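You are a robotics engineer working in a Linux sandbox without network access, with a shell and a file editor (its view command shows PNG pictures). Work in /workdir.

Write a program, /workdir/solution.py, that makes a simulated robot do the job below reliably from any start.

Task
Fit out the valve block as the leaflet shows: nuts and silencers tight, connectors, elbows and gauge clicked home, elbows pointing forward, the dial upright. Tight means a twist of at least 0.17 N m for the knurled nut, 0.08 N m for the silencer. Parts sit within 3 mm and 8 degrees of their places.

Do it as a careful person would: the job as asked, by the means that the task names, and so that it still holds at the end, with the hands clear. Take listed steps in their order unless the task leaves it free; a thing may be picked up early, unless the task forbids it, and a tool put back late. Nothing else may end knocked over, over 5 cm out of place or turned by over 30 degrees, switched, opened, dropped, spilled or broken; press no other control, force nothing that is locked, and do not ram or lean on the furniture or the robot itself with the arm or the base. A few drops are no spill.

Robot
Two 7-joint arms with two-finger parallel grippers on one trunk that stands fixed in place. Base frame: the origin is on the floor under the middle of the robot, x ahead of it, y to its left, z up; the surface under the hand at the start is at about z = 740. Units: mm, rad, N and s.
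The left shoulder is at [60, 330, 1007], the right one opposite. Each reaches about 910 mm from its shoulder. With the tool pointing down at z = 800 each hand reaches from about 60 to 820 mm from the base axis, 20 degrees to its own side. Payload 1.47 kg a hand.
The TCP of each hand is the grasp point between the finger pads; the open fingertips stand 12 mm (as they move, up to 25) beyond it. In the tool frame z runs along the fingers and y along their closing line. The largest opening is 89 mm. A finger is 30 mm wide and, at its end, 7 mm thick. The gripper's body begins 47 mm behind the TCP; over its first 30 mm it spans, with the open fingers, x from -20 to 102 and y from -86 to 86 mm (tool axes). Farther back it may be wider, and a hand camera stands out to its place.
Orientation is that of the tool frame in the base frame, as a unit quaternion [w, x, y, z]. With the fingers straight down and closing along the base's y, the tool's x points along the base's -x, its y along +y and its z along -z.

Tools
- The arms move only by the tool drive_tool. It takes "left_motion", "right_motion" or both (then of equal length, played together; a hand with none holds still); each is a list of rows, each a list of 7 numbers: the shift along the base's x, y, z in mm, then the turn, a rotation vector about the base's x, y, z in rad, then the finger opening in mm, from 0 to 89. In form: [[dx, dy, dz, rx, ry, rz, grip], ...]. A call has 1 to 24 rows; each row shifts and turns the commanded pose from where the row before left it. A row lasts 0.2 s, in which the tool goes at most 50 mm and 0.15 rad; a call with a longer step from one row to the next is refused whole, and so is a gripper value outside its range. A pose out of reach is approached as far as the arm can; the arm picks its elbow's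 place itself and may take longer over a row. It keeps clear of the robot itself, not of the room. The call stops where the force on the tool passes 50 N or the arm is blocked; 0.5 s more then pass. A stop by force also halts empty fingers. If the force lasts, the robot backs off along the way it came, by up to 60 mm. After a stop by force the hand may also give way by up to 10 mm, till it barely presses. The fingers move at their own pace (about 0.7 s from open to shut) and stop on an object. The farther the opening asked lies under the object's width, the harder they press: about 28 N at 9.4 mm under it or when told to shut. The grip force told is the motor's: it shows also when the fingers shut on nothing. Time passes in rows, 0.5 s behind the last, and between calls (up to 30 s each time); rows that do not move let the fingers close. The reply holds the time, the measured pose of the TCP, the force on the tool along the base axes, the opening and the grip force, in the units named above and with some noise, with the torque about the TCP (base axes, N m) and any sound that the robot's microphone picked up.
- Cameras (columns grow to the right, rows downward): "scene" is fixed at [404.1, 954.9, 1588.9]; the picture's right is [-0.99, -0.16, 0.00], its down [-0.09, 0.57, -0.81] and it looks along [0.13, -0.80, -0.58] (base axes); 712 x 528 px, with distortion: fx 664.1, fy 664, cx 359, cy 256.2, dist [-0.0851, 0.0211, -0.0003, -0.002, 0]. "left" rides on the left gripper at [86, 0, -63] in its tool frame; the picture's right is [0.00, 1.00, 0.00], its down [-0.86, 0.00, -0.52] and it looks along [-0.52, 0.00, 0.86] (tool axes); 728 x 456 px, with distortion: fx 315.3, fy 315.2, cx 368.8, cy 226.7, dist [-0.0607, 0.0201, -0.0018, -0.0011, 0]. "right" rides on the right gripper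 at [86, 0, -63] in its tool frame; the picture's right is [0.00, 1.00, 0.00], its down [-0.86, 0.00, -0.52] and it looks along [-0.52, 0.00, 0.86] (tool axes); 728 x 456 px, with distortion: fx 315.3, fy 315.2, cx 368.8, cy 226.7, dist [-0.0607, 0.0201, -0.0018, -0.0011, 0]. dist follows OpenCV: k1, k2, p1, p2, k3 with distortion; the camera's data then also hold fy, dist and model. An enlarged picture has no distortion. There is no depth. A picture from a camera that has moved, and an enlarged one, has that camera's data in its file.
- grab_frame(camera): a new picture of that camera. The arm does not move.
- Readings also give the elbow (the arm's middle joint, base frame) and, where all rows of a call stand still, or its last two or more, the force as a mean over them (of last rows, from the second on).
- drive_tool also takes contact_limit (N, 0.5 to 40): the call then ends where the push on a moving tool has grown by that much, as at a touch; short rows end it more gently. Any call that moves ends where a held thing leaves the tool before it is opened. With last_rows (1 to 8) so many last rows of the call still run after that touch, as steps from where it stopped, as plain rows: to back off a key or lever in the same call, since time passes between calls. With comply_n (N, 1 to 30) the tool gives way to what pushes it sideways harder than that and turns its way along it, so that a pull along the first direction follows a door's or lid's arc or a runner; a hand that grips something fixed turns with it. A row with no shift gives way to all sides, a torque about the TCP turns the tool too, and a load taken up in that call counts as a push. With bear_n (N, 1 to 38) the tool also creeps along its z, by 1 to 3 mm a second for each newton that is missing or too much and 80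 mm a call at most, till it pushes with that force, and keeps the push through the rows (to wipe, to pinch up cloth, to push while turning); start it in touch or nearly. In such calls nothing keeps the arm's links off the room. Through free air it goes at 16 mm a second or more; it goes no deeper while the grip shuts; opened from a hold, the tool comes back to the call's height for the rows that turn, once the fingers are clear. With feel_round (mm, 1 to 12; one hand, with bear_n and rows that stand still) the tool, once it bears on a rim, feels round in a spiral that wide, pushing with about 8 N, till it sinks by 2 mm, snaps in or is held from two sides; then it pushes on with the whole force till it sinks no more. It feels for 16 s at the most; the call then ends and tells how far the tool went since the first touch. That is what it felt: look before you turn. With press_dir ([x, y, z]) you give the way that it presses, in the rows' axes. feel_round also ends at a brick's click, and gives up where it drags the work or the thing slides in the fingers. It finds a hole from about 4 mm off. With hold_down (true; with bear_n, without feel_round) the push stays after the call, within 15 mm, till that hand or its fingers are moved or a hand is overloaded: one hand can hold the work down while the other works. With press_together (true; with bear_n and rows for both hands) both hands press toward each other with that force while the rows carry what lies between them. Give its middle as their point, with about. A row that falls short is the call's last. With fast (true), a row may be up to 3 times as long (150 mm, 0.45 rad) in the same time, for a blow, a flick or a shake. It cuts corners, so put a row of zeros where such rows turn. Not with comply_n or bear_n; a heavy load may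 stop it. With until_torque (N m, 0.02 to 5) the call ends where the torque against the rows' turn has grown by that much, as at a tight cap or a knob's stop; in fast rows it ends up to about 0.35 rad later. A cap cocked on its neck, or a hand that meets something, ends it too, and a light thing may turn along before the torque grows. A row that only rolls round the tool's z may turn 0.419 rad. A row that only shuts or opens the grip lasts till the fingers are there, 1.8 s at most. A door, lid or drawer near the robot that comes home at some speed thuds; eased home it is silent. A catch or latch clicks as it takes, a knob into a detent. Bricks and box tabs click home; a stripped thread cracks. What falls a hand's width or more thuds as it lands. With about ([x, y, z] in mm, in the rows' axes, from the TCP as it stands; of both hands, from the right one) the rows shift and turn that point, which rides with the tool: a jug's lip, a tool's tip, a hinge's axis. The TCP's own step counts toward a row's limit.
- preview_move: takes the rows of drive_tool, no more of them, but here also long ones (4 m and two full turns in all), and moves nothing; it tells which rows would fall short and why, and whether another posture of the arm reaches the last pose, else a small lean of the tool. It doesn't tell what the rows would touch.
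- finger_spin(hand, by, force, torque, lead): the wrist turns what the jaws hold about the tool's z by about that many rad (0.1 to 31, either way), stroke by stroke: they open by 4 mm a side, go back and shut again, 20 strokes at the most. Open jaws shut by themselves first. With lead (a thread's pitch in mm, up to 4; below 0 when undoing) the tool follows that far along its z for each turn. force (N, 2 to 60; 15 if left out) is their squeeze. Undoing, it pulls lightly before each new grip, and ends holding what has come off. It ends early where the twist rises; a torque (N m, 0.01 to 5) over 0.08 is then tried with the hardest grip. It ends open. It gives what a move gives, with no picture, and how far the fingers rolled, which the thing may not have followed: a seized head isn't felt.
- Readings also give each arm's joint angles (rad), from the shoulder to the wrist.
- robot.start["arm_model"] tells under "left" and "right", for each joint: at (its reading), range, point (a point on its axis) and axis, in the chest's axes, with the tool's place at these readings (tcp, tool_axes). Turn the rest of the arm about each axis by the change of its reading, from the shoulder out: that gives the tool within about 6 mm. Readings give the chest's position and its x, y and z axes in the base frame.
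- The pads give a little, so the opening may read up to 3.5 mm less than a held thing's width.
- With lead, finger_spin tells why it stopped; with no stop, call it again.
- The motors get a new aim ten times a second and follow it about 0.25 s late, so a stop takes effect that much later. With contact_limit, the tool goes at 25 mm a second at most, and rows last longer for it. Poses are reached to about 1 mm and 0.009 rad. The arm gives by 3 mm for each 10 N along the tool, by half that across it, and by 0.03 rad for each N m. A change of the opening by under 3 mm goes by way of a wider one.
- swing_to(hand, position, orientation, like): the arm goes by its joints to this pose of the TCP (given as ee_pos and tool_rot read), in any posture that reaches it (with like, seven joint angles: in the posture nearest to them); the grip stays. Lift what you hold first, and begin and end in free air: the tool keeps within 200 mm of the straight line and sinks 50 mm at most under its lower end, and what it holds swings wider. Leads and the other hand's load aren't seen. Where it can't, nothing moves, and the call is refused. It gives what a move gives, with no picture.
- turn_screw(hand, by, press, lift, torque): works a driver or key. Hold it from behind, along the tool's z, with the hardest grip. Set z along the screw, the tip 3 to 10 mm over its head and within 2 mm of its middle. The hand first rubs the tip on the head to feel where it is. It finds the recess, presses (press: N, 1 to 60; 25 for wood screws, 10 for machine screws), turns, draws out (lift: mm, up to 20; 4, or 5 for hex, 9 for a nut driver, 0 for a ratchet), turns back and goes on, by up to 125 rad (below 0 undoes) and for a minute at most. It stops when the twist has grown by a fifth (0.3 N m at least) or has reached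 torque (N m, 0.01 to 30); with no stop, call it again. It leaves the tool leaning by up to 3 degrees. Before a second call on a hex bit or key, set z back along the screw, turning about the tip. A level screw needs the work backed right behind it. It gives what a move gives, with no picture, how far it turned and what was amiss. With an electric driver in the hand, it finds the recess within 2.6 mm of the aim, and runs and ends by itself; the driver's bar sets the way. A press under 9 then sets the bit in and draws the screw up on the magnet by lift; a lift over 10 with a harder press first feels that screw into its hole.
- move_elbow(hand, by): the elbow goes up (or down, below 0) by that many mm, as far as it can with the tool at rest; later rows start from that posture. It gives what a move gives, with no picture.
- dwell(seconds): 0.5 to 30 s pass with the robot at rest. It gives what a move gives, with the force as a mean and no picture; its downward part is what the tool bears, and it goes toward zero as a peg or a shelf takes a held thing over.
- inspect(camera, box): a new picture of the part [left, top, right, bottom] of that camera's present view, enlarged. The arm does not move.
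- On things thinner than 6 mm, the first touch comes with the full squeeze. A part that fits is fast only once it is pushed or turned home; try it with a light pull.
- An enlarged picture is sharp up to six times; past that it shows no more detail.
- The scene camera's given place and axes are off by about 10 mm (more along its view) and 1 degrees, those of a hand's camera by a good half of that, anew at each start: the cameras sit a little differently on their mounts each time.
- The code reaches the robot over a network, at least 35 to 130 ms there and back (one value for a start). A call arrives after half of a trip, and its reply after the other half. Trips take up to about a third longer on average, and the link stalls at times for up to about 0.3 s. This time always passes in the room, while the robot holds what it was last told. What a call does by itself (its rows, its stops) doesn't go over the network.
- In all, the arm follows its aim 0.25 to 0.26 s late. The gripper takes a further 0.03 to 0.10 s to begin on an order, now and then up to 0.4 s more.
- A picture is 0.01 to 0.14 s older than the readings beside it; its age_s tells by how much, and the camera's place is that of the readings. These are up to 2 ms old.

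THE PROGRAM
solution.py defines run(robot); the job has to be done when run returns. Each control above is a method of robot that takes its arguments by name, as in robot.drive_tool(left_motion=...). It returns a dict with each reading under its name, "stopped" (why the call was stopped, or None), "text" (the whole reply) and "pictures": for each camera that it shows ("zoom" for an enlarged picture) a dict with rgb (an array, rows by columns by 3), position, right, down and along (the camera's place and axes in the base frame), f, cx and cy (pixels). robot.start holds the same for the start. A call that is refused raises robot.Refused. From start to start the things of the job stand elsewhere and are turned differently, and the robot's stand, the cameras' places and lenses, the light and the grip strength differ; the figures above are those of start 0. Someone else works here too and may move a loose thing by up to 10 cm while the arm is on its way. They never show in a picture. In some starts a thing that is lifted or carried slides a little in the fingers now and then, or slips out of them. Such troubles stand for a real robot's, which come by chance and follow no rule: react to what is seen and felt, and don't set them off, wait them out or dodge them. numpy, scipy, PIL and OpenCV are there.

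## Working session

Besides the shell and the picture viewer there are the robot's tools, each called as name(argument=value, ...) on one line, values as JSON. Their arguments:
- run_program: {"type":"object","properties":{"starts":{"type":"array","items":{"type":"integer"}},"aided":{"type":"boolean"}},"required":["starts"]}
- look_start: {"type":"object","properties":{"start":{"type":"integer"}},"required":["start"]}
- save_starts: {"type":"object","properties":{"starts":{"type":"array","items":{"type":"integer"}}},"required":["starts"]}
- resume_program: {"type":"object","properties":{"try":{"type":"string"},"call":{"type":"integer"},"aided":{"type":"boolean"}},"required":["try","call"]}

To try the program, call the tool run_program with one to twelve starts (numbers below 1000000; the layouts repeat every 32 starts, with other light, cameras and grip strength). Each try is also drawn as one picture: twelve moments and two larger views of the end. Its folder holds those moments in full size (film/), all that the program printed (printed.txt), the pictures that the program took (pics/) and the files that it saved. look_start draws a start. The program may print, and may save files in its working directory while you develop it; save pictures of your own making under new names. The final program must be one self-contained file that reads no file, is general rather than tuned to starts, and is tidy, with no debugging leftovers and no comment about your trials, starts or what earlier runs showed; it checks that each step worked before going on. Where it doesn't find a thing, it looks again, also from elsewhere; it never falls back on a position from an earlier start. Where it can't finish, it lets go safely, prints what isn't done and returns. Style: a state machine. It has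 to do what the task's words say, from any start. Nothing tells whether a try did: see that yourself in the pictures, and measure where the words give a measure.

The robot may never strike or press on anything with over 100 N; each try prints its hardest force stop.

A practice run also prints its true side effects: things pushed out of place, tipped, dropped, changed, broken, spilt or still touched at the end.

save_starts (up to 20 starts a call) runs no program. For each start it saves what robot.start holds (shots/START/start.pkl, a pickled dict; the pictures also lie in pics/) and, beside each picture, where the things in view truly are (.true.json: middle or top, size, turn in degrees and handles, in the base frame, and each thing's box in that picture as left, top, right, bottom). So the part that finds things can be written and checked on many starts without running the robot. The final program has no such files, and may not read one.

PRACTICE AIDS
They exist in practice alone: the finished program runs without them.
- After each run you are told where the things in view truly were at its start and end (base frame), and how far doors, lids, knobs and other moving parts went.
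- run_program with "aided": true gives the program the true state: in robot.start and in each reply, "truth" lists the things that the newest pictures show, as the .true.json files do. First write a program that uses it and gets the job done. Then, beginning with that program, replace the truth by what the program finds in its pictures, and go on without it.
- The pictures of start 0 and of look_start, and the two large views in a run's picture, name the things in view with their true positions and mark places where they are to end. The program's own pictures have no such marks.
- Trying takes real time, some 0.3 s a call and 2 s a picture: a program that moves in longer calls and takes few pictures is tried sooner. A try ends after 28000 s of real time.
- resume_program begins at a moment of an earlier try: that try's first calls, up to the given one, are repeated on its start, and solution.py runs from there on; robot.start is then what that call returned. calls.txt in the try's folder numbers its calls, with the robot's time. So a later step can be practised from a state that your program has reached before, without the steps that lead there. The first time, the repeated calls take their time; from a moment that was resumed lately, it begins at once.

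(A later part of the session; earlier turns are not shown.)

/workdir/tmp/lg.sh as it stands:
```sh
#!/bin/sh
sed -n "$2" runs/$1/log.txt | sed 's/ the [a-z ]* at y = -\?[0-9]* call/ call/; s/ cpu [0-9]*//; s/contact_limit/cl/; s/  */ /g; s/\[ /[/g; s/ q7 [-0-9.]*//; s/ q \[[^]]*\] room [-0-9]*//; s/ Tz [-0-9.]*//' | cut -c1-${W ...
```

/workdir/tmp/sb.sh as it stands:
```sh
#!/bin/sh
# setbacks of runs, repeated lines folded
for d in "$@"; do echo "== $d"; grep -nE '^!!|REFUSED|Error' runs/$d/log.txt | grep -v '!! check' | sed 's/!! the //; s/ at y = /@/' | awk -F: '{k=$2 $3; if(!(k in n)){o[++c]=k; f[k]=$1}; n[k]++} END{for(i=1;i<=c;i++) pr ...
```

run_program(starts=[3,12,1,13,14,15])

```text
start 3: the program ran to its end; ended at 2062 s after 874 calls; force stops 0; side effects: none; picture: runs/023_start3/film.png
truly, at the start (base frame, mm): solenoid coil middle [596.0, -15.0, 757.0], turned 157.0 degrees; solenoid coil middle [720.0, 177.0, 761.0], turned -99.0 degrees; solenoid coil middle [735.0, -16.0, 757.0], turned -1.0 degrees; solenoid coil middle [631.0, 247.0, 761.0], turned -117.0 degrees; knurled nut middle [473.0, -292.0, 746.0], turned -172.0 degrees; coil connector middle [738.0, -197.0, 754.0], turned -171.0 degrees; blue elbow middle [555.0, -331.0, 751.0], turned -109.0 degrees; knurled nut middle [658.0, -387.0, 750.0], turned 130.0 degrees; coil connector middle [434.0, -427.0, 754.0], turned 124.0 degrees; red elbow middle [587.0, -137.0, 747.0], turned 112.0 degrees; knurled nut middle [802.0, -387.0, 746.0], turned 91.0 degrees; coil connector middle [582.0, -365.0, 758.0], turned 3.0 degrees; blue elbow middle [525.0, -377.0, 752.0], turned -168.0 degrees; knurled nut middle [435.0, -139.0, 746.0], turned 16.0 degrees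; coil connector middle [797.0, -189.0, 754.0], turned -99.0 degrees; red elbow middle [524.0, -175.0, 764.0], turned 139.0 degrees
truly, at the end (base frame, mm): solenoid coil middle [685.0, -171.0, 787.0], turned -90.0 degrees; solenoid coil middle [685.0, -63.0, 787.0], turned -91.0 degrees; solenoid coil middle [685.0, -117.0, 787.0], turned -90.0 degrees; solenoid coil middle [684.0, -9.0, 787.0], turned -91.0 degrees; knurled nut middle [698.0, -63.0, 810.0], turned -171.0 degrees; coil connector middle [669.0, -63.0, 797.0], turned 0.0 degrees; blue elbow middle [628.0, -9.0, 778.0], turned -89.0 degrees; knurled nut middle [698.0, -171.0, 810.0], turned 132.0 degrees; coil connector middle [668.0, -171.0, 797.0], turned -180.0 degrees; red elbow middle [628.0, -63.0, 778.0], turned -91.0 degrees; knurled nut middle [698.0, -117.0, 810.0], turned 87.0 degrees; coil connector middle [669.0, -117.0, 797.0], turned -90.0 degrees; blue elbow middle [628.0, -117.0, 778.0], turned -90.0 degrees; knurled nut middle [698.0, -9.0, 810.0], turned -24.0 degrees; coil connector middle [667.0, -9.0, 797.0], turned -91.0 degrees; red elbow middle [628.0, -171.0, 778.0], turned -90.0 degrees
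t 2062 cpu 87 calls 874 effort {'red elbow27': 3, 'blue elbow-27': 5} left []

start 12: the program ran to its end; ended at 1949 s after 819 calls; force stops 0; side effects: none; picture: runs/023_start12/film.png
truly, at the start (base frame, mm): solenoid coil middle [522.0, 138.0, 761.0], turned -129.0 degrees; solenoid coil middle [437.0, -21.0, 757.0], turned -68.0 degrees; solenoid coil middle [588.0, -16.0, 757.0], turned 26.0 degrees; solenoid coil middle [771.0, -204.0, 757.0], turned 8.0 degrees; knurled nut middle [603.0, -374.0, 750.0], turned -50.0 degrees; coil connector middle [780.0, -345.0, 754.0], turned -114.0 degrees; blue elbow middle [743.0, -68.0, 747.0], turned -58.0 degrees; knurled nut middle [650.0, -450.0, 750.0], turned -135.0 degrees; coil connector middle [577.0, -126.0, 754.0], turned -131.0 degrees; red elbow middle [482.0, -133.0, 747.0], turned -163.0 degrees; knurled nut middle [871.0, -416.0, 746.0], turned -51.0 degrees; coil connector middle [645.0, -385.0, 758.0], turned -81.0 degrees; blue elbow middle [540.0, -323.0, 747.0], turned -90.0 degrees; knurled nut middle [604.0, -196.0, 746.0], turned 95.0 degrees; coil connector middle [802.0, -265.0, 754.0], turned 62.0 degrees; red elbow middle [600.0, -280.0, 747.0], turned 95.0 degrees
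truly, at the end (base frame, mm): solenoid coil middle [685.0, -59.0, 787.0], turned -90.0 degrees; solenoid coil middle [685.0, -166.0, 787.0], turned -90.0 degrees; solenoid coil middle [685.0, -112.0, 787.0], turned -90.0 degrees; solenoid coil middle [685.0, -221.0, 787.0], turned -91.0 degrees; knurled nut middle [698.0, -113.0, 810.0], turned -58.0 degrees; coil connector middle [669.0, -166.0, 797.0], turned -90.0 degrees; blue elbow middle [628.0, -59.0, 778.0], turned -90.0 degrees; knurled nut middle [698.0, -221.0, 810.0], turned -129.0 degrees; coil connector middle [669.0, -59.0, 797.0], turned 89.0 degrees; red elbow middle [628.0, -113.0, 778.0], turned -90.0 degrees; knurled nut middle [698.0, -167.0, 810.0], turned 27.0 degrees; coil connector middle [668.0, -221.0, 797.0], turned -91.0 degrees; blue elbow middle [628.0, -167.0, 778.0], turned -90.0 degrees; knurled nut middle [698.0, -59.0, 810.0], turned 88.0 degrees; coil connector middle [669.0, -112.0, 797.0], turned 90.0 degrees; red elbow middle [628.0, -221.0, 778.0], turned -90.0 degrees
t 1948 cpu 84 calls 819 effort {'red elbow27': 3, 'blue elbow-27': 5, 'red elbow-81': 3} left []

start 1: the program ran to its end; ended at 2146 s after 1047 calls; force stops 0; side effects: none; picture: runs/023_start1/film.png
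truly, at the start (base frame, mm): solenoid coil middle [317.0, 65.0, 757.0], turned 149.0 degrees; solenoid coil middle [469.0, 280.0, 757.0], turned 180.0 degrees; solenoid coil middle [447.0, -39.0, 757.0], turned -13.0 degrees; solenoid coil middle [406.0, 155.0, 761.0], turned -98.0 degrees; knurled nut middle [456.0, -141.0, 746.0], turned -123.0 degrees; coil connector middle [530.0, -381.0, 758.0], turned 164.0 degrees; blue elbow middle [346.0, -380.0, 747.0], turned -141.0 degrees; knurled nut middle [570.0, -446.0, 750.0], turned 78.0 degrees; coil connector middle [660.0, -509.0, 754.0], turned -26.0 degrees; red elbow middle [298.0, -303.0, 747.0], turned 126.0 degrees; knurled nut middle [650.0, -77.0, 746.0], turned -177.0 degrees; coil connector middle [426.0, -272.0, 754.0], turned 4.0 degrees; blue elbow middle [619.0, -22.0, 747.0], turned -49.0 degrees; knurled nut middle [440.0, -213.0, 746.0], turned 171.0 degrees; coil connector middle [639.0, -347.0, 754.0], turned -16.0 degrees; red elbow middle [522.0, -297.0, 765.0], turned 161.0 degrees
truly, at the end (base frame, mm): solenoid coil middle [535.0, -167.0, 787.0], turned -90.0 degrees; solenoid coil middle [535.0, -58.0, 787.0], turned -90.0 degrees; solenoid coil middle [534.0, -221.0, 787.0], turned -90.0 degrees; solenoid coil middle [535.0, -113.0, 787.0], turned -90.0 degrees; knurled nut middle [548.0, -113.0, 810.0], turned -126.0 degrees; coil connector middle [519.0, -167.0, 797.0], turned 179.0 degrees; blue elbow middle [478.0, -167.0, 778.0], turned -91.0 degrees; knurled nut middle [548.0, -221.0, 810.0], turned 112.0 degrees; coil connector middle [517.0, -221.0, 797.0], turned -1.0 degrees; red elbow middle [478.0, -113.0, 778.0], turned -91.0 degrees; knurled nut middle [548.0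, -59.0, 810.0], turned 177.0 degrees; coil connector middle [519.0, -59.0, 797.0], turned 0.0 degrees; blue elbow middle [478.0, -59.0, 778.0], turned -90.0 degrees; knurled nut middle [548.0, -167.0, 810.0], turned 154.0 degrees; coil connector middle [519.0, -113.0, 797.0], turned 0.0 degrees; red elbow middle [478.0, -221.0, 778.0], turned -91.0 degrees
t 2146 cpu 108 calls 1047 effort {'silencer130': 3, 'silencer-130': 24, 'blue elbow81': 3, 'blue elbow-27': 3} left ['silencer at y = -130']

start 13: the program ran to its end; ended at 2196 s after 1065 calls; force stops 1, the hardest at 50 N; side effects: none; picture: runs/023_start13/film.png
truly, at the start (base frame, mm): solenoid coil middle [407.0, 130.0, 757.0], turned 111.0 degrees; solenoid coil middle [804.0, 134.0, 757.0], turned 32.0 degrees; solenoid coil middle [662.0, 89.0, 761.0], turned -94.0 degrees; solenoid coil middle [530.0, -159.0, 757.0], turned -71.0 degrees; knurled nut middle [395.0, -478.0, 746.0], turned -74.0 degrees; coil connector middle [431.0, -357.0, 754.0], turned -24.0 degrees; blue elbow middle [722.0, -223.0, 747.0], turned 156.0 degrees; knurled nut middle [395.0, -415.0, 746.0], turned -7.0 degrees; coil connector middle [681.0, -317.0, 754.0], turned 34.0 degrees; red elbow middle [399.0, -64.0, 747.0], turned 109.0 degrees; knurled nut middle [736.0, -531.0, 746.0], turned 2.0 degrees; coil connector middle [402.0, -275.0, 754.0], turned 44.0 degrees; blue elbow middle [664.0, 133.0, 751.0], turned -175.0 degrees; knurled nut middle [540.0, -249.0, 746.0], turned -161.0 degrees; coil connector middle [520.0, -379.0, 758.0], turned -64.0 degrees; red elbow middle [533.0, -28.0, 747.0], turned -95.0 degrees
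truly, at the end (base frame, mm): solenoid coil middle [512.0, -14.0, 755.0], turned -81.0 degrees; solenoid coil middle [635.0, -59.0, 787.0], turned -90.0 degrees; solenoid coil middle [635.0, -113.0, 787.0], turned -90.0 degrees; solenoid coil middle [635.0, -167.0, 787.0], turned -90.0 degrees; knurled nut middle [648.0, -167.0, 810.0], turned -69.0 degrees; coil connector middle [618.0, -167.0, 797.0], turned 1.0 degrees; blue elbow middle [578.0, -167.0, 778.0], turned -91.0 degrees; knurled nut middle [648.0, -113.0, 810.0], turned 11.0 degrees; coil connector middle [619.0, -113.0, 797.0], turned 89.0 degrees; red elbow middle [578.0, -113.0, 778.0], turned -90.0 degrees; knurled nut middle [736.0, -531.0, 746.0], turned 2.0 degrees; coil connector middle [619.0, -59.0, 797.0], turned 90.0 degrees; blue elbow middle [578.0, -59.0, 778.0], turned -91.0 degrees; knurled nut middle [648.0, -59.0, 810.0], turned -170.0 degrees; coil connector middle [520.0, -379.0, 758.0], turned -64.0 degrees; red elbow middle [578.0, -221.0, 778.0], turned -90.0 degrees
t 2196 cpu 134 calls 1065 effort {'coil81': 4, 'coil-81': 24, 'red elbow27': 4, 'blue elbow-27': 3, 'red elbow-81': 3} left ['coil at y = -81', 'nut at y = -81', 'connector at y = -81']

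start 14: the program ran to its end; ended at 1895 s after 795 calls; force stops 0; side effects: none; picture: runs/023_start14/film.png
truly, at the start (base frame, mm): solenoid coil middle [334.0, -47.0, 757.0], turned 34.0 degrees; solenoid coil middle [641.0, -25.0, 757.0], turned -12.0 degrees; solenoid coil middle [687.0, 161.0, 757.0], turned -161.0 degrees; solenoid coil middle [584.0, 260.0, 757.0], turned -44.0 degrees; knurled nut middle [705.0, -464.0, 746.0], turned 117.0 degrees; coil connector middle [343.0, -197.0, 754.0], turned -50.0 degrees; blue elbow middle [508.0, 181.0, 757.0], turned 116.0 degrees; knurled nut middle [491.0, -108.0, 746.0], turned 56.0 degrees; coil connector middle [444.0, -502.0, 754.0], turned -180.0 degrees; red elbow middle [670.0, -220.0, 747.0], turned -79.0 degrees; knurled nut middle [438.0, -427.0, 750.0], turned -34.0 degrees; coil connector middle [590.0, -425.0, 758.0], turned 134.0 degrees; blue elbow middle [507.0, 45.0, 751.0], turned 104.0 degrees; knurled nut middle [350.0, -243.0, 746.0], turned -87.0 degrees; coil connector middle [674.0, -120.0, 754.0], turned 107.0 degrees; red elbow middle [693.0, -328.0, 747.0], turned -74.0 degrees
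truly, at the end (base frame, mm): solenoid coil middle [585.0, -221.0, 787.0], turned -90.0 degrees; solenoid coil middle [585.0, -167.0, 787.0], turned -91.0 degrees; solenoid coil middle [585.0, -113.0, 787.0], turned -90.0 degrees; solenoid coil middle [584.0, -59.0, 787.0], turned -90.0 degrees; knurled nut middle [598.0, -221.0, 810.0], turned 134.0 degrees; coil connector middle [568.0, -113.0, 797.0], turned 0.0 degrees; blue elbow middle [528.0, -59.0, 778.0], turned -89.0 degrees; knurled nut middle [598.0, -113.0, 810.0], turned 26.0 degrees; coil connector middle [568.0, -221.0, 797.0], turned -180.0 degrees; red elbow middle [528.0, -113.0, 778.0], turned -91.0 degrees; knurled nut middle [598.0, -167.0, 810.0], turned -18.0 degrees; coil connector middle [568.0, -167.0, 797.0], turned 179.0 degrees; blue elbow middle [528.0, -167.0, 778.0], turned -89.0 degrees; knurled nut middle [598.0, -59.0, 810.0], turned -48.0 degrees; coil connector middle [567.0, -59.0, 797.0], turned 89.0 degrees; red elbow middle [528.0, -221.0, 778.0], turned -89.0 degrees
t 1895 cpu 75 calls 795 effort {'red elbow27': 3, 'blue elbow-27': 3, 'red elbow-81': 3} left []

start 15: the program ran to its end; ended at 2054 s after 876 calls; force stops 0; side effects: none; picture: runs/023_start15/film.png
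truly, at the start (base frame, mm): solenoid coil middle [579.0, 309.0, 757.0], turned -81.0 degrees; solenoid coil middle [356.0, 117.0, 757.0], turned -166.0 degrees; solenoid coil middle [639.0, 49.0, 757.0], turned -11.0 degrees; solenoid coil middle [346.0, -3.0, 757.0], turned 31.0 degrees; knurled nut middle [334.0, -348.0, 746.0], turned -69.0 degrees; coil connector middle [371.0, -443.0, 754.0], turned 20.0 degrees; blue elbow middle [335.0, -81.0, 747.0], turned -135.0 degrees; knurled nut middle [662.0, -190.0, 746.0], turned -63.0 degrees; coil connector middle [583.0, -468.0, 754.0], turned -18.0 degrees; red elbow middle [498.0, -353.0, 751.0], turned 168.0 degrees; knurled nut middle [644.0, -454.0, 746.0], turned -20.0 degrees; coil connector middle [730.0, -307.0, 754.0], turned -119.0 degrees; blue elbow middle [498.0, 4.0, 747.0], turned -106.0 degrees; knurled nut middle [425.0, -367.0, 750.0], turned -129.0 degrees; coil connector middle [351.0, -295.0, 754.0], turned -160.0 degrees; red elbow middle [461.0, -152.0, 747.0], turned 9.0 degrees
truly, at the end (base frame, mm): solenoid coil middle [585.0, -9.0, 787.0], turned -90.0 degrees; solenoid coil middle [585.0, -63.0, 787.0], turned -90.0 degrees; solenoid coil middle [585.0, -117.0, 787.0], turned -90.0 degrees; solenoid coil middle [585.0, -171.0, 787.0], turned -90.0 degrees; knurled nut middle [598.0, -63.0, 810.0], turned -84.0 degrees; coil connector middle [569.0, -117.0, 797.0], turned 91.0 degrees; blue elbow middle [528.0, -117.0, 778.0], turned -90.0 degrees; knurled nut middle [598.0, -9.0, 810.0], turned -62.0 degrees; coil connector middle [569.0, -171.0, 797.0], turned -1.0 degrees; red elbow middle [528.0, -171.0, 778.0], turned -90.0 degrees; knurled nut middle [598.0, -171.0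, 810.0], turned -40.0 degrees; coil connector middle [569.0, -63.0, 797.0], turned -90.0 degrees; blue elbow middle [528.0, -9.0, 778.0], turned -90.0 degrees; knurled nut middle [598.0, -117.0, 810.0], turned -128.0 degrees; coil connector middle [568.0, -9.0, 797.0], turned -90.0 degrees; red elbow middle [528.0, -63.0, 778.0], turned -90.0 degrees
t 2054 cpu 88 calls 876 effort {'silencer130': 6, 'red elbow27': 3} left []
```

```bash
cd /workdir; N=20 tmp/sb.sh 023_start3 023_start12 023_start1 023_start13 023_start14 023_start15
```

```text
== 023_start3
1077 blue elbow@-27 the part is not where it was 
== 023_start12
988 blue elbow@-27 the part is not where it was 
== 023_start1
72 silencer@130 the fingers did not close on the part as they should 
171 silencer@-130 the part is not where it was 
200 silencer@-130 no such part is in sight x11
1525 !! Not done the silencer@-130. 
== 023_start13
175 coil@81 the right arm was stopped in row 7 (right hand) 
425 coil@-81 no such part is in sight x12
1165 red elbow@27 a finger met something on the way down 
1568 !! Not done the coil@-81. 
1569 !! Not done the nut@-81. 
1570 !! Not done the connector@-81. 
== 023_start14
329 nut@81 the part is not where it was 
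391 nut@27 the part is not where it was 
== 023_start15
114 silencer@130 the part does not get tight 
126 silencer@130 the part is not where it was 
```

```bash
cd /workdir; W=170 tmp/lg.sh 023_start1 '20,230p'
```

```text
 pic 19 r eye [-30. -291. 310.] at [-30. -290. -30.]
 20 swing r t30 [-209.4 -283.3 211.7] F [0.9 0. 0.1] w 88.70 
 pic 21 r eye [-169. -290. 310.] at [-170. -290. -30.]
 22 swing r t33 [-249.3 -219.6 311.9] F [0.4 -0.1 -0.4] w 88.70 
 23 swing l t36 [-113.2 66.2 159.3] F [-1.1 0.6 -0.1] w 89.00 
 pic 24 l eye [-198. 80. 222.] at [-65. 60. 0.]
 25 swing l t38 [-58.8 99.9 161.6] F [-1. -0.7 0.6] w 89.00 
 pic 26 l eye [-65. 59. 260.] at [-65. 60. 0.]
 27 swing l t42 [-61.1 59. 167.1] F [0.3 0.6 0.3] w 89.00 
 pic 28 l eye [4. 49. 251.] at [-65. 60. 0.]
 29 swing l t45 [-64.5 63.7 166.8] F [0.5 -0.6 -0.4] w 89.00 
 pic 30 l eye [-55. 129. 250.] at [-65. 60. 0.]
 31 swing l t47 [-210.1 106.1 211.6] F [-0.4 -1. 0.1] w 89.00 
 pic 32 l eye [-169. 100. 310.] at [-170. 100. -30.]
 33 swing l t48 [-69.5 106.3 211.4] F [-0.2 0.1 -0.6] w 89.00 
 pic 34 l eye [-28. 101. 309.] at [-30. 100. -30.]
 35 swing l t50 [69.7 105.5 171.9] F [-0.8 -1.1 0.2] w 89.00 
 pic 36 l eye [111. 101. 270.] at [110. 100. -30.]
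 37 swing l t51 [69.9 305.9 172. ] F [0.4 -0.2 0.4] w 89.00 
 pic 38 l eye [111. 300. 270.] at [110. 300. -30.]
 39 swing l t53 [-69.7 305.9 171.5] F [-0.1 -0.4 -0.9] w 89.00 
 pic 40 l eye [-29. 300. 270.] at [-30. 300. -30.]
 41 swing l t54 [-210.1 306.1 171.9] F [0.2 -0.9 -1.1] w 89.00 
 pic 42 l eye [-169. 300. 270.] at [-170. 300. -30.]
# read None call 42
 43 swing l t70 [-250. 539. 312.8] F [0.7 -0.5 -0.4] w 89.00 
 44 swing r t73 [131.8 -76.3 213. ] F [-0.3 0.2 0.6] w 88.70 
 pic 45 r eye [49. -62. 276.] at [210. -87. 2.]
parts [('coil', [-51.0, 414.0, -16.0], 1.58), ('coil', [-72.0, 108.0, -16.0], 1.57), ('coil', [-206.0, 200.0, -16.0], 1.53), ('coil', [-108.0, 294.0, -12.0], 1.37), ('gau
colours ['blue elbow', 'red elbow', 'blue elbow', 'red elbow']
# choose None call 45
# examine call 45
 46 swing r t80 [-155. -210.2 78.8] F [1.1 -1.8 0.3] w 88.70 
 pic 47 r eye [-219. -156. 142.] at [-149. -214. -13.]
 48 swing r t82 [-144.9 -209.3 78.5] F [0.3 -0.2 0.2] w 88.70 
 pic 49 r eye [-91. -145. 141.] at [-149. -214. -13.]
 fit silencer 2 0.97 0.70 [0.03 -0.35 -0.17] [-2.01 0.27 0.25]
 part [-149.28 -214.66 -12.88] tilt 101 False 0.96 0.97 move right ground 18 (4.0, 6.0) lean [13. 0.] tool [-17.32 10. 13. ] goal [-165.35 22. 0.4 ]
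# approach call 49
 50 drive r t85 [-145. -209.3 78.5] F [-0.4 0.2 -0.4] w 25.70 
 51 swing r t88 [-146. -215.1 75.4] F [-0.6 0.2 0.5] w 25.70 
 52 swing r t89 [-146.7 -215.7 31.9] F [0.3 0.5 0.1] w 25.70 
 pic 53 r eye [-92. -293. 77.] at [-149. -215. -13.]
 fit silencer 1 0.99 0.52 [-0.14 -0.04 -0.12] [-0.05 0.03 0.05]
 54 swing r t90 [-146.7 -215.7 32.3] F [0.3 -0.5 -0.3] w 25.70 
 55 swing r t90 [-146.6 -215.7 32.3] F [0.3 0.5 0.1] w 25.70 
 56 swing r t91 [-146.8 -214.4 31. ] F [-0.3 -0.3 -0.3] w 25.70 
 57 swing r t92 [-145.5 -214.6 31.3] F [0.3 -0.4 0.5] w 25.70 
# grasp call 57
 58 drive r {'cl': 5} t94 [-146.2 -214.6 7.6] F [0.9 0.6 -1.1] w 25.70 
 59 drive r t94 [-146.3 -214.6 7.6] F [-0.2 -0.6 -0.6] w 21.10 
 60 drive r t96 [-146.3 -214.6 7.6] F [-0.5 -0.4 -0.8] w 25.70 
!! the silencer at y = 130: the fingers did not close on the part as they should
# recover call 60
 61 drive r {'cl': 15} t97 [-146.3 -214.6 31.1] F [0. 0.4 0.2] w 25.70 
 62 swing r t98 [-146.6 -215.2 73.1] F [-0.6 -0.8 -0.3] w 25.70 
# choose call 62
# examine call 62
 63 drive r t100 [-146.3 -214.9 72.3] F [-0.7 0.1 0.1] w 88.70 
 64 swing r t102 [-232.2 -226.9 84.3] F [-0.2 0.5 -0.2] w 88.70 
 pic 65 r eye [-247. -310. 147.] at [-232. -220. -7.]
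 66 swing r t105 [-224.5 -221.1 84.3] F [0.1 0. 0.1] w 88.70 
 pic 67 r eye [-141. -236. 147.] at [-232. -220. -7.]
 fit silencer 2 0.94 0.57 [-0.09 -0.47 0.34] [0.01 0.01 1.65]
 part [-231.75 -220.71 -6.6 ] tilt 0 True 0.86 0.94 move right fit 18 (6.0, 6.0) lean [0. 0.] tool [-8.66 -5. 39. ] goal [28. 130. 0.]
# approach call 67
 68 drive r t107 [-224.6 -221.1 84.2] F [0.5 -0.3 -0.2] w 29.60 
 69 swing r t108 [-221.9 -221.8 72.8] F [0.3 -0.6 -0.2] w 29.60 
 70 swing r t108 [-220.8 -221.7 45.5] F [-0.2 -0.6 0.6] w 29.60 
 pic 71 r eye [-137. -232. 109.] at [-232. -221. -7.]
 fit silencer 1 0.96 0.58 [-0.24 -0.02 -0.09] [0. 0.01 -0.25]
 72 swing r t109 [-220.9 -221.7 45.7] F [-0.9 0. 0. ] w 29.60 
 73 swing r t110 [-220.8 -221.7 45.7] F [0.4 0.2 -0.3] w 29.60 
 74 swing r t111 [-222.1 -221.6 45.8] F [1.2 0.6 0.4] w 29.60 
# grasp call 74
 75 drive r {'cl': 5} t113 [-222.3 -222. 16. ] F [0. 0.2 -0.4] w 29.60 
 76 drive r t114 [-222.4 -222. 16. ] F [-0.2 0.2 -0.6] w 17.90 
# carry call 76
 77 drive r {'cl': 15} t115 [-222.3 -222. 22. ] rel [-259.91 -351.15 -16.04] F [-0.8 0.3 0.9] w 17.90 
 78 drive r t121 [-87.7 -36.3 26.2] rel [-125.27 -168.38 -11.84] F [-0.1 -0.1 -0.1] w 17.90 
 79 drive r t126 [35.2 135.4 61. ] rel [-1.28 0.54 22.97] F [0. 0. 0.1] w 17.90 
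 80 swing r t127 [36.6 134.1 59.4] rel [0.11 -0.74 21.37] F [0.2 -0.3 0.4] w 17.90 
# aim call 80
 pic 81 r eye [111. 174. 122.] at [28. 130. 18.]
 fit silencer hand 0.97 0.34 [-0.46 0.36 0.09] [-0.01 -0.09 -0.07]
 fit silencer hand 0.98 0.36 [-1.76 0.21 1.14] [-0.02 1.11 -0.04]
 fit fixture 1 0.99 0.21 [-0.69 -0.34 0.2 ] [0.01 0.01 0.03]
# lower call 81
 82 swing r t128 [35.7 134.4 48.9] rel [-0.35 -0.68 10.57] F [-0.1 0. -0.1] w 17.90 
 83 swing r t129 [35.4 134.3 48.6] rel [-0.65 -0.78 10.27] F [0.3 0.2 -0.4] w 17.90 
 84 swing r t130 [35.7 135.1 48. ] rel [-0.35 0.02 9.67] F [-0.1 0.3 -0.9] w 17.90 
 85 drive r {'cl': 4} t131 [35.9 134.4 42.2] rel [-0.24 -0.71 3.89] F [-0.4 -0.4 -0.4] w 17.90 STOP row 5: 
# screw call 85
 86 drive r {'bear_n': 5} t135 [23.7 121. 42. ] rel [0.02 0.78 3.67] F [-5. -2.4 6. ] w 17.90 
# tighten call 86
 87 drive r t137 [23.7 121. 42.1] F [-0.2 0.2 0.1] w 30.40 
 88 swing r t138 [27. 129.3 42.7] F [-0.1 -0.3 -0.1] w 30.40 
 89 swing r t143 [27.1 128.6 42.4] F [-0.1 -0.2 -0.4] w 30.40 
 90 swing r t144 [27.1 129. 41.7] F [-0.7 -0.2 0.3] w 30.40 
 91 swing r t144 [27. 128.9 41.3] F [0.8 0.4 0.1] w 30.40 
 92 swing r t145 [27. 129.8 42.5] F [-0.3 0.2 0.4] w 30.40 
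 93 finge r {'by': 12, 'torque': 0.13} t183 [27.8 129.6 40.6] F [0.4 0. -0.5] w 26.50 | fingers rolled: 12.008 / strokes: 5
 94 swing r t187 [27.6 129.1 40.8] F [-0.3 -0.8 0.4] w 26.50 
 95 swing r t188 [27.2 129.4 41.5] F [-0.6 -0.4 0.9] w 26.50 
 96 finge r {'by': 12, 'torque': 0.13} t224 [27.7 129.7 39. ] F [0.4 0.1 0.6] w 26.80 STOP the twist at the wrist rose to the torque asked for | fingers rolled: 9.809 / s
# check call 96
 97 drive r {'cl': 15} t226 [27.9 129.2 68.2] F [0.4 0.5 -0.5] w 26.80 
 98 swing r t227 [27.5 128.4 73.1] F [0.4 0. 0.4] w 26.80 
 99 drive r t228 [27.5 128.4 73.3] F [-0.6 0.1 -0.9] w 88.40 
 pic 100 r eye [30. 45. 137.] at [27. 130. 16.]
 fit silencer 1 0.95 0.58 [0.22 0.26 0.1 ] [0.02 -0.01 -2.57]
# choose call 100
# examine call 100
 101 swing r t232 [-143.3 -218.6 77.8] F [-0.1 0. 0. ] w 88.40 
 pic 102 r eye [-79. -272. 141.] at [-149. -215. -13.]
 103 swing r t234 [-144.6 -209. 78.1] F [-0.8 0.2 0.6] w 88.40 
 pic 104 r eye [-90. -144. 141.] at [-149. -215. -13.]
 fit silencer 2 1.00 0.68 [0.03 -0.02 0.07] [-0.33 -0.42 0.09]
 part [-149.38 -214.73 -12.92] tilt 101 False 0.89 1.00 move right ground 18 (4.0, 6.0) lean [8. 15.] tool [-18.97 10.95 27.48] goal [-163.29 29.67 0.4 ]
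# approach call 104
 105 drive r t237 [-144.6 -208.7 78.2] F [0.2 0.5 -0.4] w 26.40 
 106 swing r t239 [-138.6 -226.8 74. ] F [0. -0.2 0.4] w 26.40 
 107 swing r t240 [-138.1 -226.4 31.2] F [0. 0.1 0. ] w 26.40 
 pic 108 r eye [-179. -147. 87.] at [-149. -215. -13.]
 fit silencer 1 0.98 0.68 [0.11 -0.36 -0.1 ] [0.25 0.24 -0.09]
 109 swing r t241 [-138.1 -226.4 31.5] F [-0.2 0.2 -0.3] w 26.40 
 110 swing r t242 [-138.1 -226.4 31.5] F [-0.1 0.3 0.6] w 26.40 
 111 swing r t243 [-138.2 -227.7 31.4] F [0. -0.1 0.5] w 26.40 
# grasp call 111
 112 drive r {'cl': 5} t245 [-137.2 -228.3 6.3] F [0.5 0. -0.3] w 26.40 
 113 drive r t246 [-137.2 -228.3 6.4] F [0. -0.7 -0.3] w 17.60 
# carry call 113
 114 drive r {'cl': 15} t247 [-138.5 -226.9 14.8] rel [5.15 -230.29 -2.1 ] F [-0.2 0.2 0.1] w 17.60 
 115 drive r t252 [-119.8 -57.9 32.2] rel [19.17 -69.94 10.59] F [0.4 0. 0.5] w 17.60 
 116 drive r t255 [-138.1 14.8 40.1] rel [0.22 -0.45 16.91] F [0.1 0. -0.1] w 17.60 
 117 swing r t256 [-138. 16. 41.6] rel [0.32 0.75 18.41] F [0.3 -0.6 0.1] w 17.60 
# set_down call 117
 118 drive r {'cl': 3} t259 [-138.2 15.1 23.6] rel [0.08 -0.16 0.41] F [0.2 0.5 0.4] w 17.60 STOP row 11: 
# release call 118
 119 drive r t260 [-138.2 15.1 23.5] F [0.2 0.9 0.3] w 29.70 
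 120 drive r {'cl': 15} t262 [-136.2 14.9 42.8] F [-0.2 0.4 0.2] w 29.70 
 121 swing r t263 [-136.1 14.6 71.8] F [-0.4 0.2 -0.2] w 29.70 
# choose call 121
# examine call 121
 122 drive r t265 [-136.1 14.6 71.7] F [0.5 0.2 -0.2] w 88.90 
 123 swing r t266 [-152.6 28. 91.6] F [-0.2 0.6 0. ] w 88.90 
 pic 124 r eye [-182. 107. 155.] at [-150. 22. 1.]
 125 swing r t269 [-156.7 19.4 91.6] F [-0.6 0.5 -0.8] w 88.90 
 pic 126 r eye [-236. -10. 154.] at [-150. 22. 1.]
 fit silencer 2 0.75 0.70 [1.58 0.9 -0.22] [0.01 0.01 1.27]
 fit silencer 2 0.95 0.70 [-0.07 0.48 0.85] [1. 3.74 -2.02]
!! the silencer at y = -130: the part is not where it was
# search call 126
 127 swing r t271 [-110.1 15.9 171.2] F [1.1 0.3 -0.6] w 88.90 
 pic 128 r eye [-150. 24. 268.] at [-150. 22. -30.]
 129 swing r t273 [-150.9 -133.9 211.5] F [0.8 -0.1 -0.3] w 88.90 
 pic 130 r eye [-190. -126. 309.] at [-191. -128. -30.]
 131 swing r t276 [3.7 -112.6 171.8] F [0.2 1.1 0.8] w 88.90 
 pic 132 r eye [-36. -105. 269.] at [-36. -106. -30.]
 133 swing r t281 [31.1 -110.7 212.1] F [0.4 -0.6 -0.2] w 88.90 
 pic 134 r eye [70. -119. 309.] at [71. -117. -30.]
 135 swing r t283 [111.1 -274.1 212. ] F [0.8 0.3 0.2] w 88.90 
 pic 136 r eye [150. -282. 309.] at [151. -281. -30.]
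 137 swing r t286 [-92.4 -258.3 172.5] F [-0.7 -0.4 0. ] w 88.90 
 pic 138 r eye [-53. -266. 270.] at [-53. -264. -30.]
 139 swing r t287 [-200.4 -295.6 212.1] F [-0.2 -0.1 -0.1] w 88.90 
 pic 140 r eye [-162. -303. 309.] at [-161. -301. -30.]
 141 swing r t291 [-248.7 -220.7 314.3] F [0.7 -0.9 0.2] w 88.90 
 142 swing l t294 [-115.9 66.1 172.1] F [-0.1 0. -0.3] w 89.00 
 pic 143 l eye [-155. 72. 257.] at [-156. 72. -30.]
 144 swing l t296 [5.3 90.2 172. ] F [0.3 0.1 0.1] w 89.00 
 pic 145 l eye [-32. 76. 257.] at [-32. 75. -30.]
 146 swing l t300 [68.5 95.6 211.5] F [0.3 0.7 -0.3] w 89.00 
 pic 147 l eye [108. 89. 296.] at [109. 90. -30.]
 148 swing l t302 [58.2 341.5 211.5] F [0.8 0. -0.1] w 89.00 
 pic 149 l eye [97. 334. 297.] at [98. 336. -30.]
 150 swing l t304 [-47.5 303.4 212. ] F [-0.1 -0.3 0.4] w 89.00 
 pic 151 l eye [-8. 296. 297.] at [-8. 297. -30.]
 152 swing l t306 [-179.4 345.6 171.3] F [0.1 -1. 0.1] w 89.00 
 pic 153 l eye [-140. 338. 256.] at [-139. 340. -30.]
!! the silencer at y = -130: no such part is in sight
# recover call 153
# choose call 153
# search call 153
 154 swing l t313 [-249.4 538.7 313.6] F [-1.2 -0.6 -0.3] w 89.00 
 155 swing r t315 [-109.9 15. 212. ] F [0.5 0.9 0.2] w 88.90 
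 pic 156 r eye [-149. 23. 309.] at [-150. 22. -30.]
 157 swing r t317 [-141.2 -61.5 211.9] F [0.3 -0.1 0. ] w 88.90 
 pic 158 r eye [-181. -54. 309.] at [-181. -56. -30.]
 159 swing r t319 [-23.1 -102.6 171.3] F [-0.1 0. 0. ] w 88.90 
 pic 160 r eye [-63. -95. 269.] at [-64. -97. -30.]
 161 swing r t325 [51.8 -62.3 211.4] F [0.5 -0.8 -0.2] w 88.90 
 pic 162 r eye [91. -70. 308.] at [91. -69. -30.]
 163 swing r t327 [89.3 -263.9 211.4] F [-0.1 0.7 -0.4] w 88.90 
 pic 164 r eye [129. -272. 308.] at [129. -269. -30.]
 165 swing r t329 [-57.9 -314.4 210.9] F [0.4 -0.6 0.4] w 88.90 
 pic 166 r eye [-19. -323. 308.] at [-18. -320. -30.]
 167 swing r t333 [-129. -318.7 171.9] F [0.4 -0.2 0.8] w 88.90 
 pic 168 r eye [-168. -332. 269.] at [-167. -334. -30.]
 169 swing r t340 [-248.7 -220.9 313.6] F [-0.6 0.2 0.5] w 88.90 
 170 swing l t342 [-92.8 60.4 171.4] F [-0.2 -0.5 0.9] w 89.00 
 pic 171 l eye [-132. 67. 256.] at [-133. 67. -30.]
 172 swing l t344 [15.8 152.5 171.9] F [0. 0.1 0.2] w 89.00 
 pic 173 l eye [-21. 138. 257.] at [-21. 139. -30.]
 174 swing l t350 [46. 143.1 211.6] F [0.5 -1.1 0.5] w 89.00 
 pic 175 l eye [85. 136. 297.] at [86. 137. -30.]
 176 swing l t351 [53.7 323.6 171.8] F [-0.3 0.4 0.1] w 89.00 
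 pic 177 l eye [93. 317. 256.] at [94. 317. -30.]
 178 swing l t353 [-63.3 310.4 171.4] F [-0.1 0.1 -0.4] w 89.00 
 pic 179 l eye [-24. 304. 256.] at [-23. 305. -30.]
 180 swing l t354 [-188. 331.6 171.8] F [0.3 0.3 -0.1] w 89.00 
```

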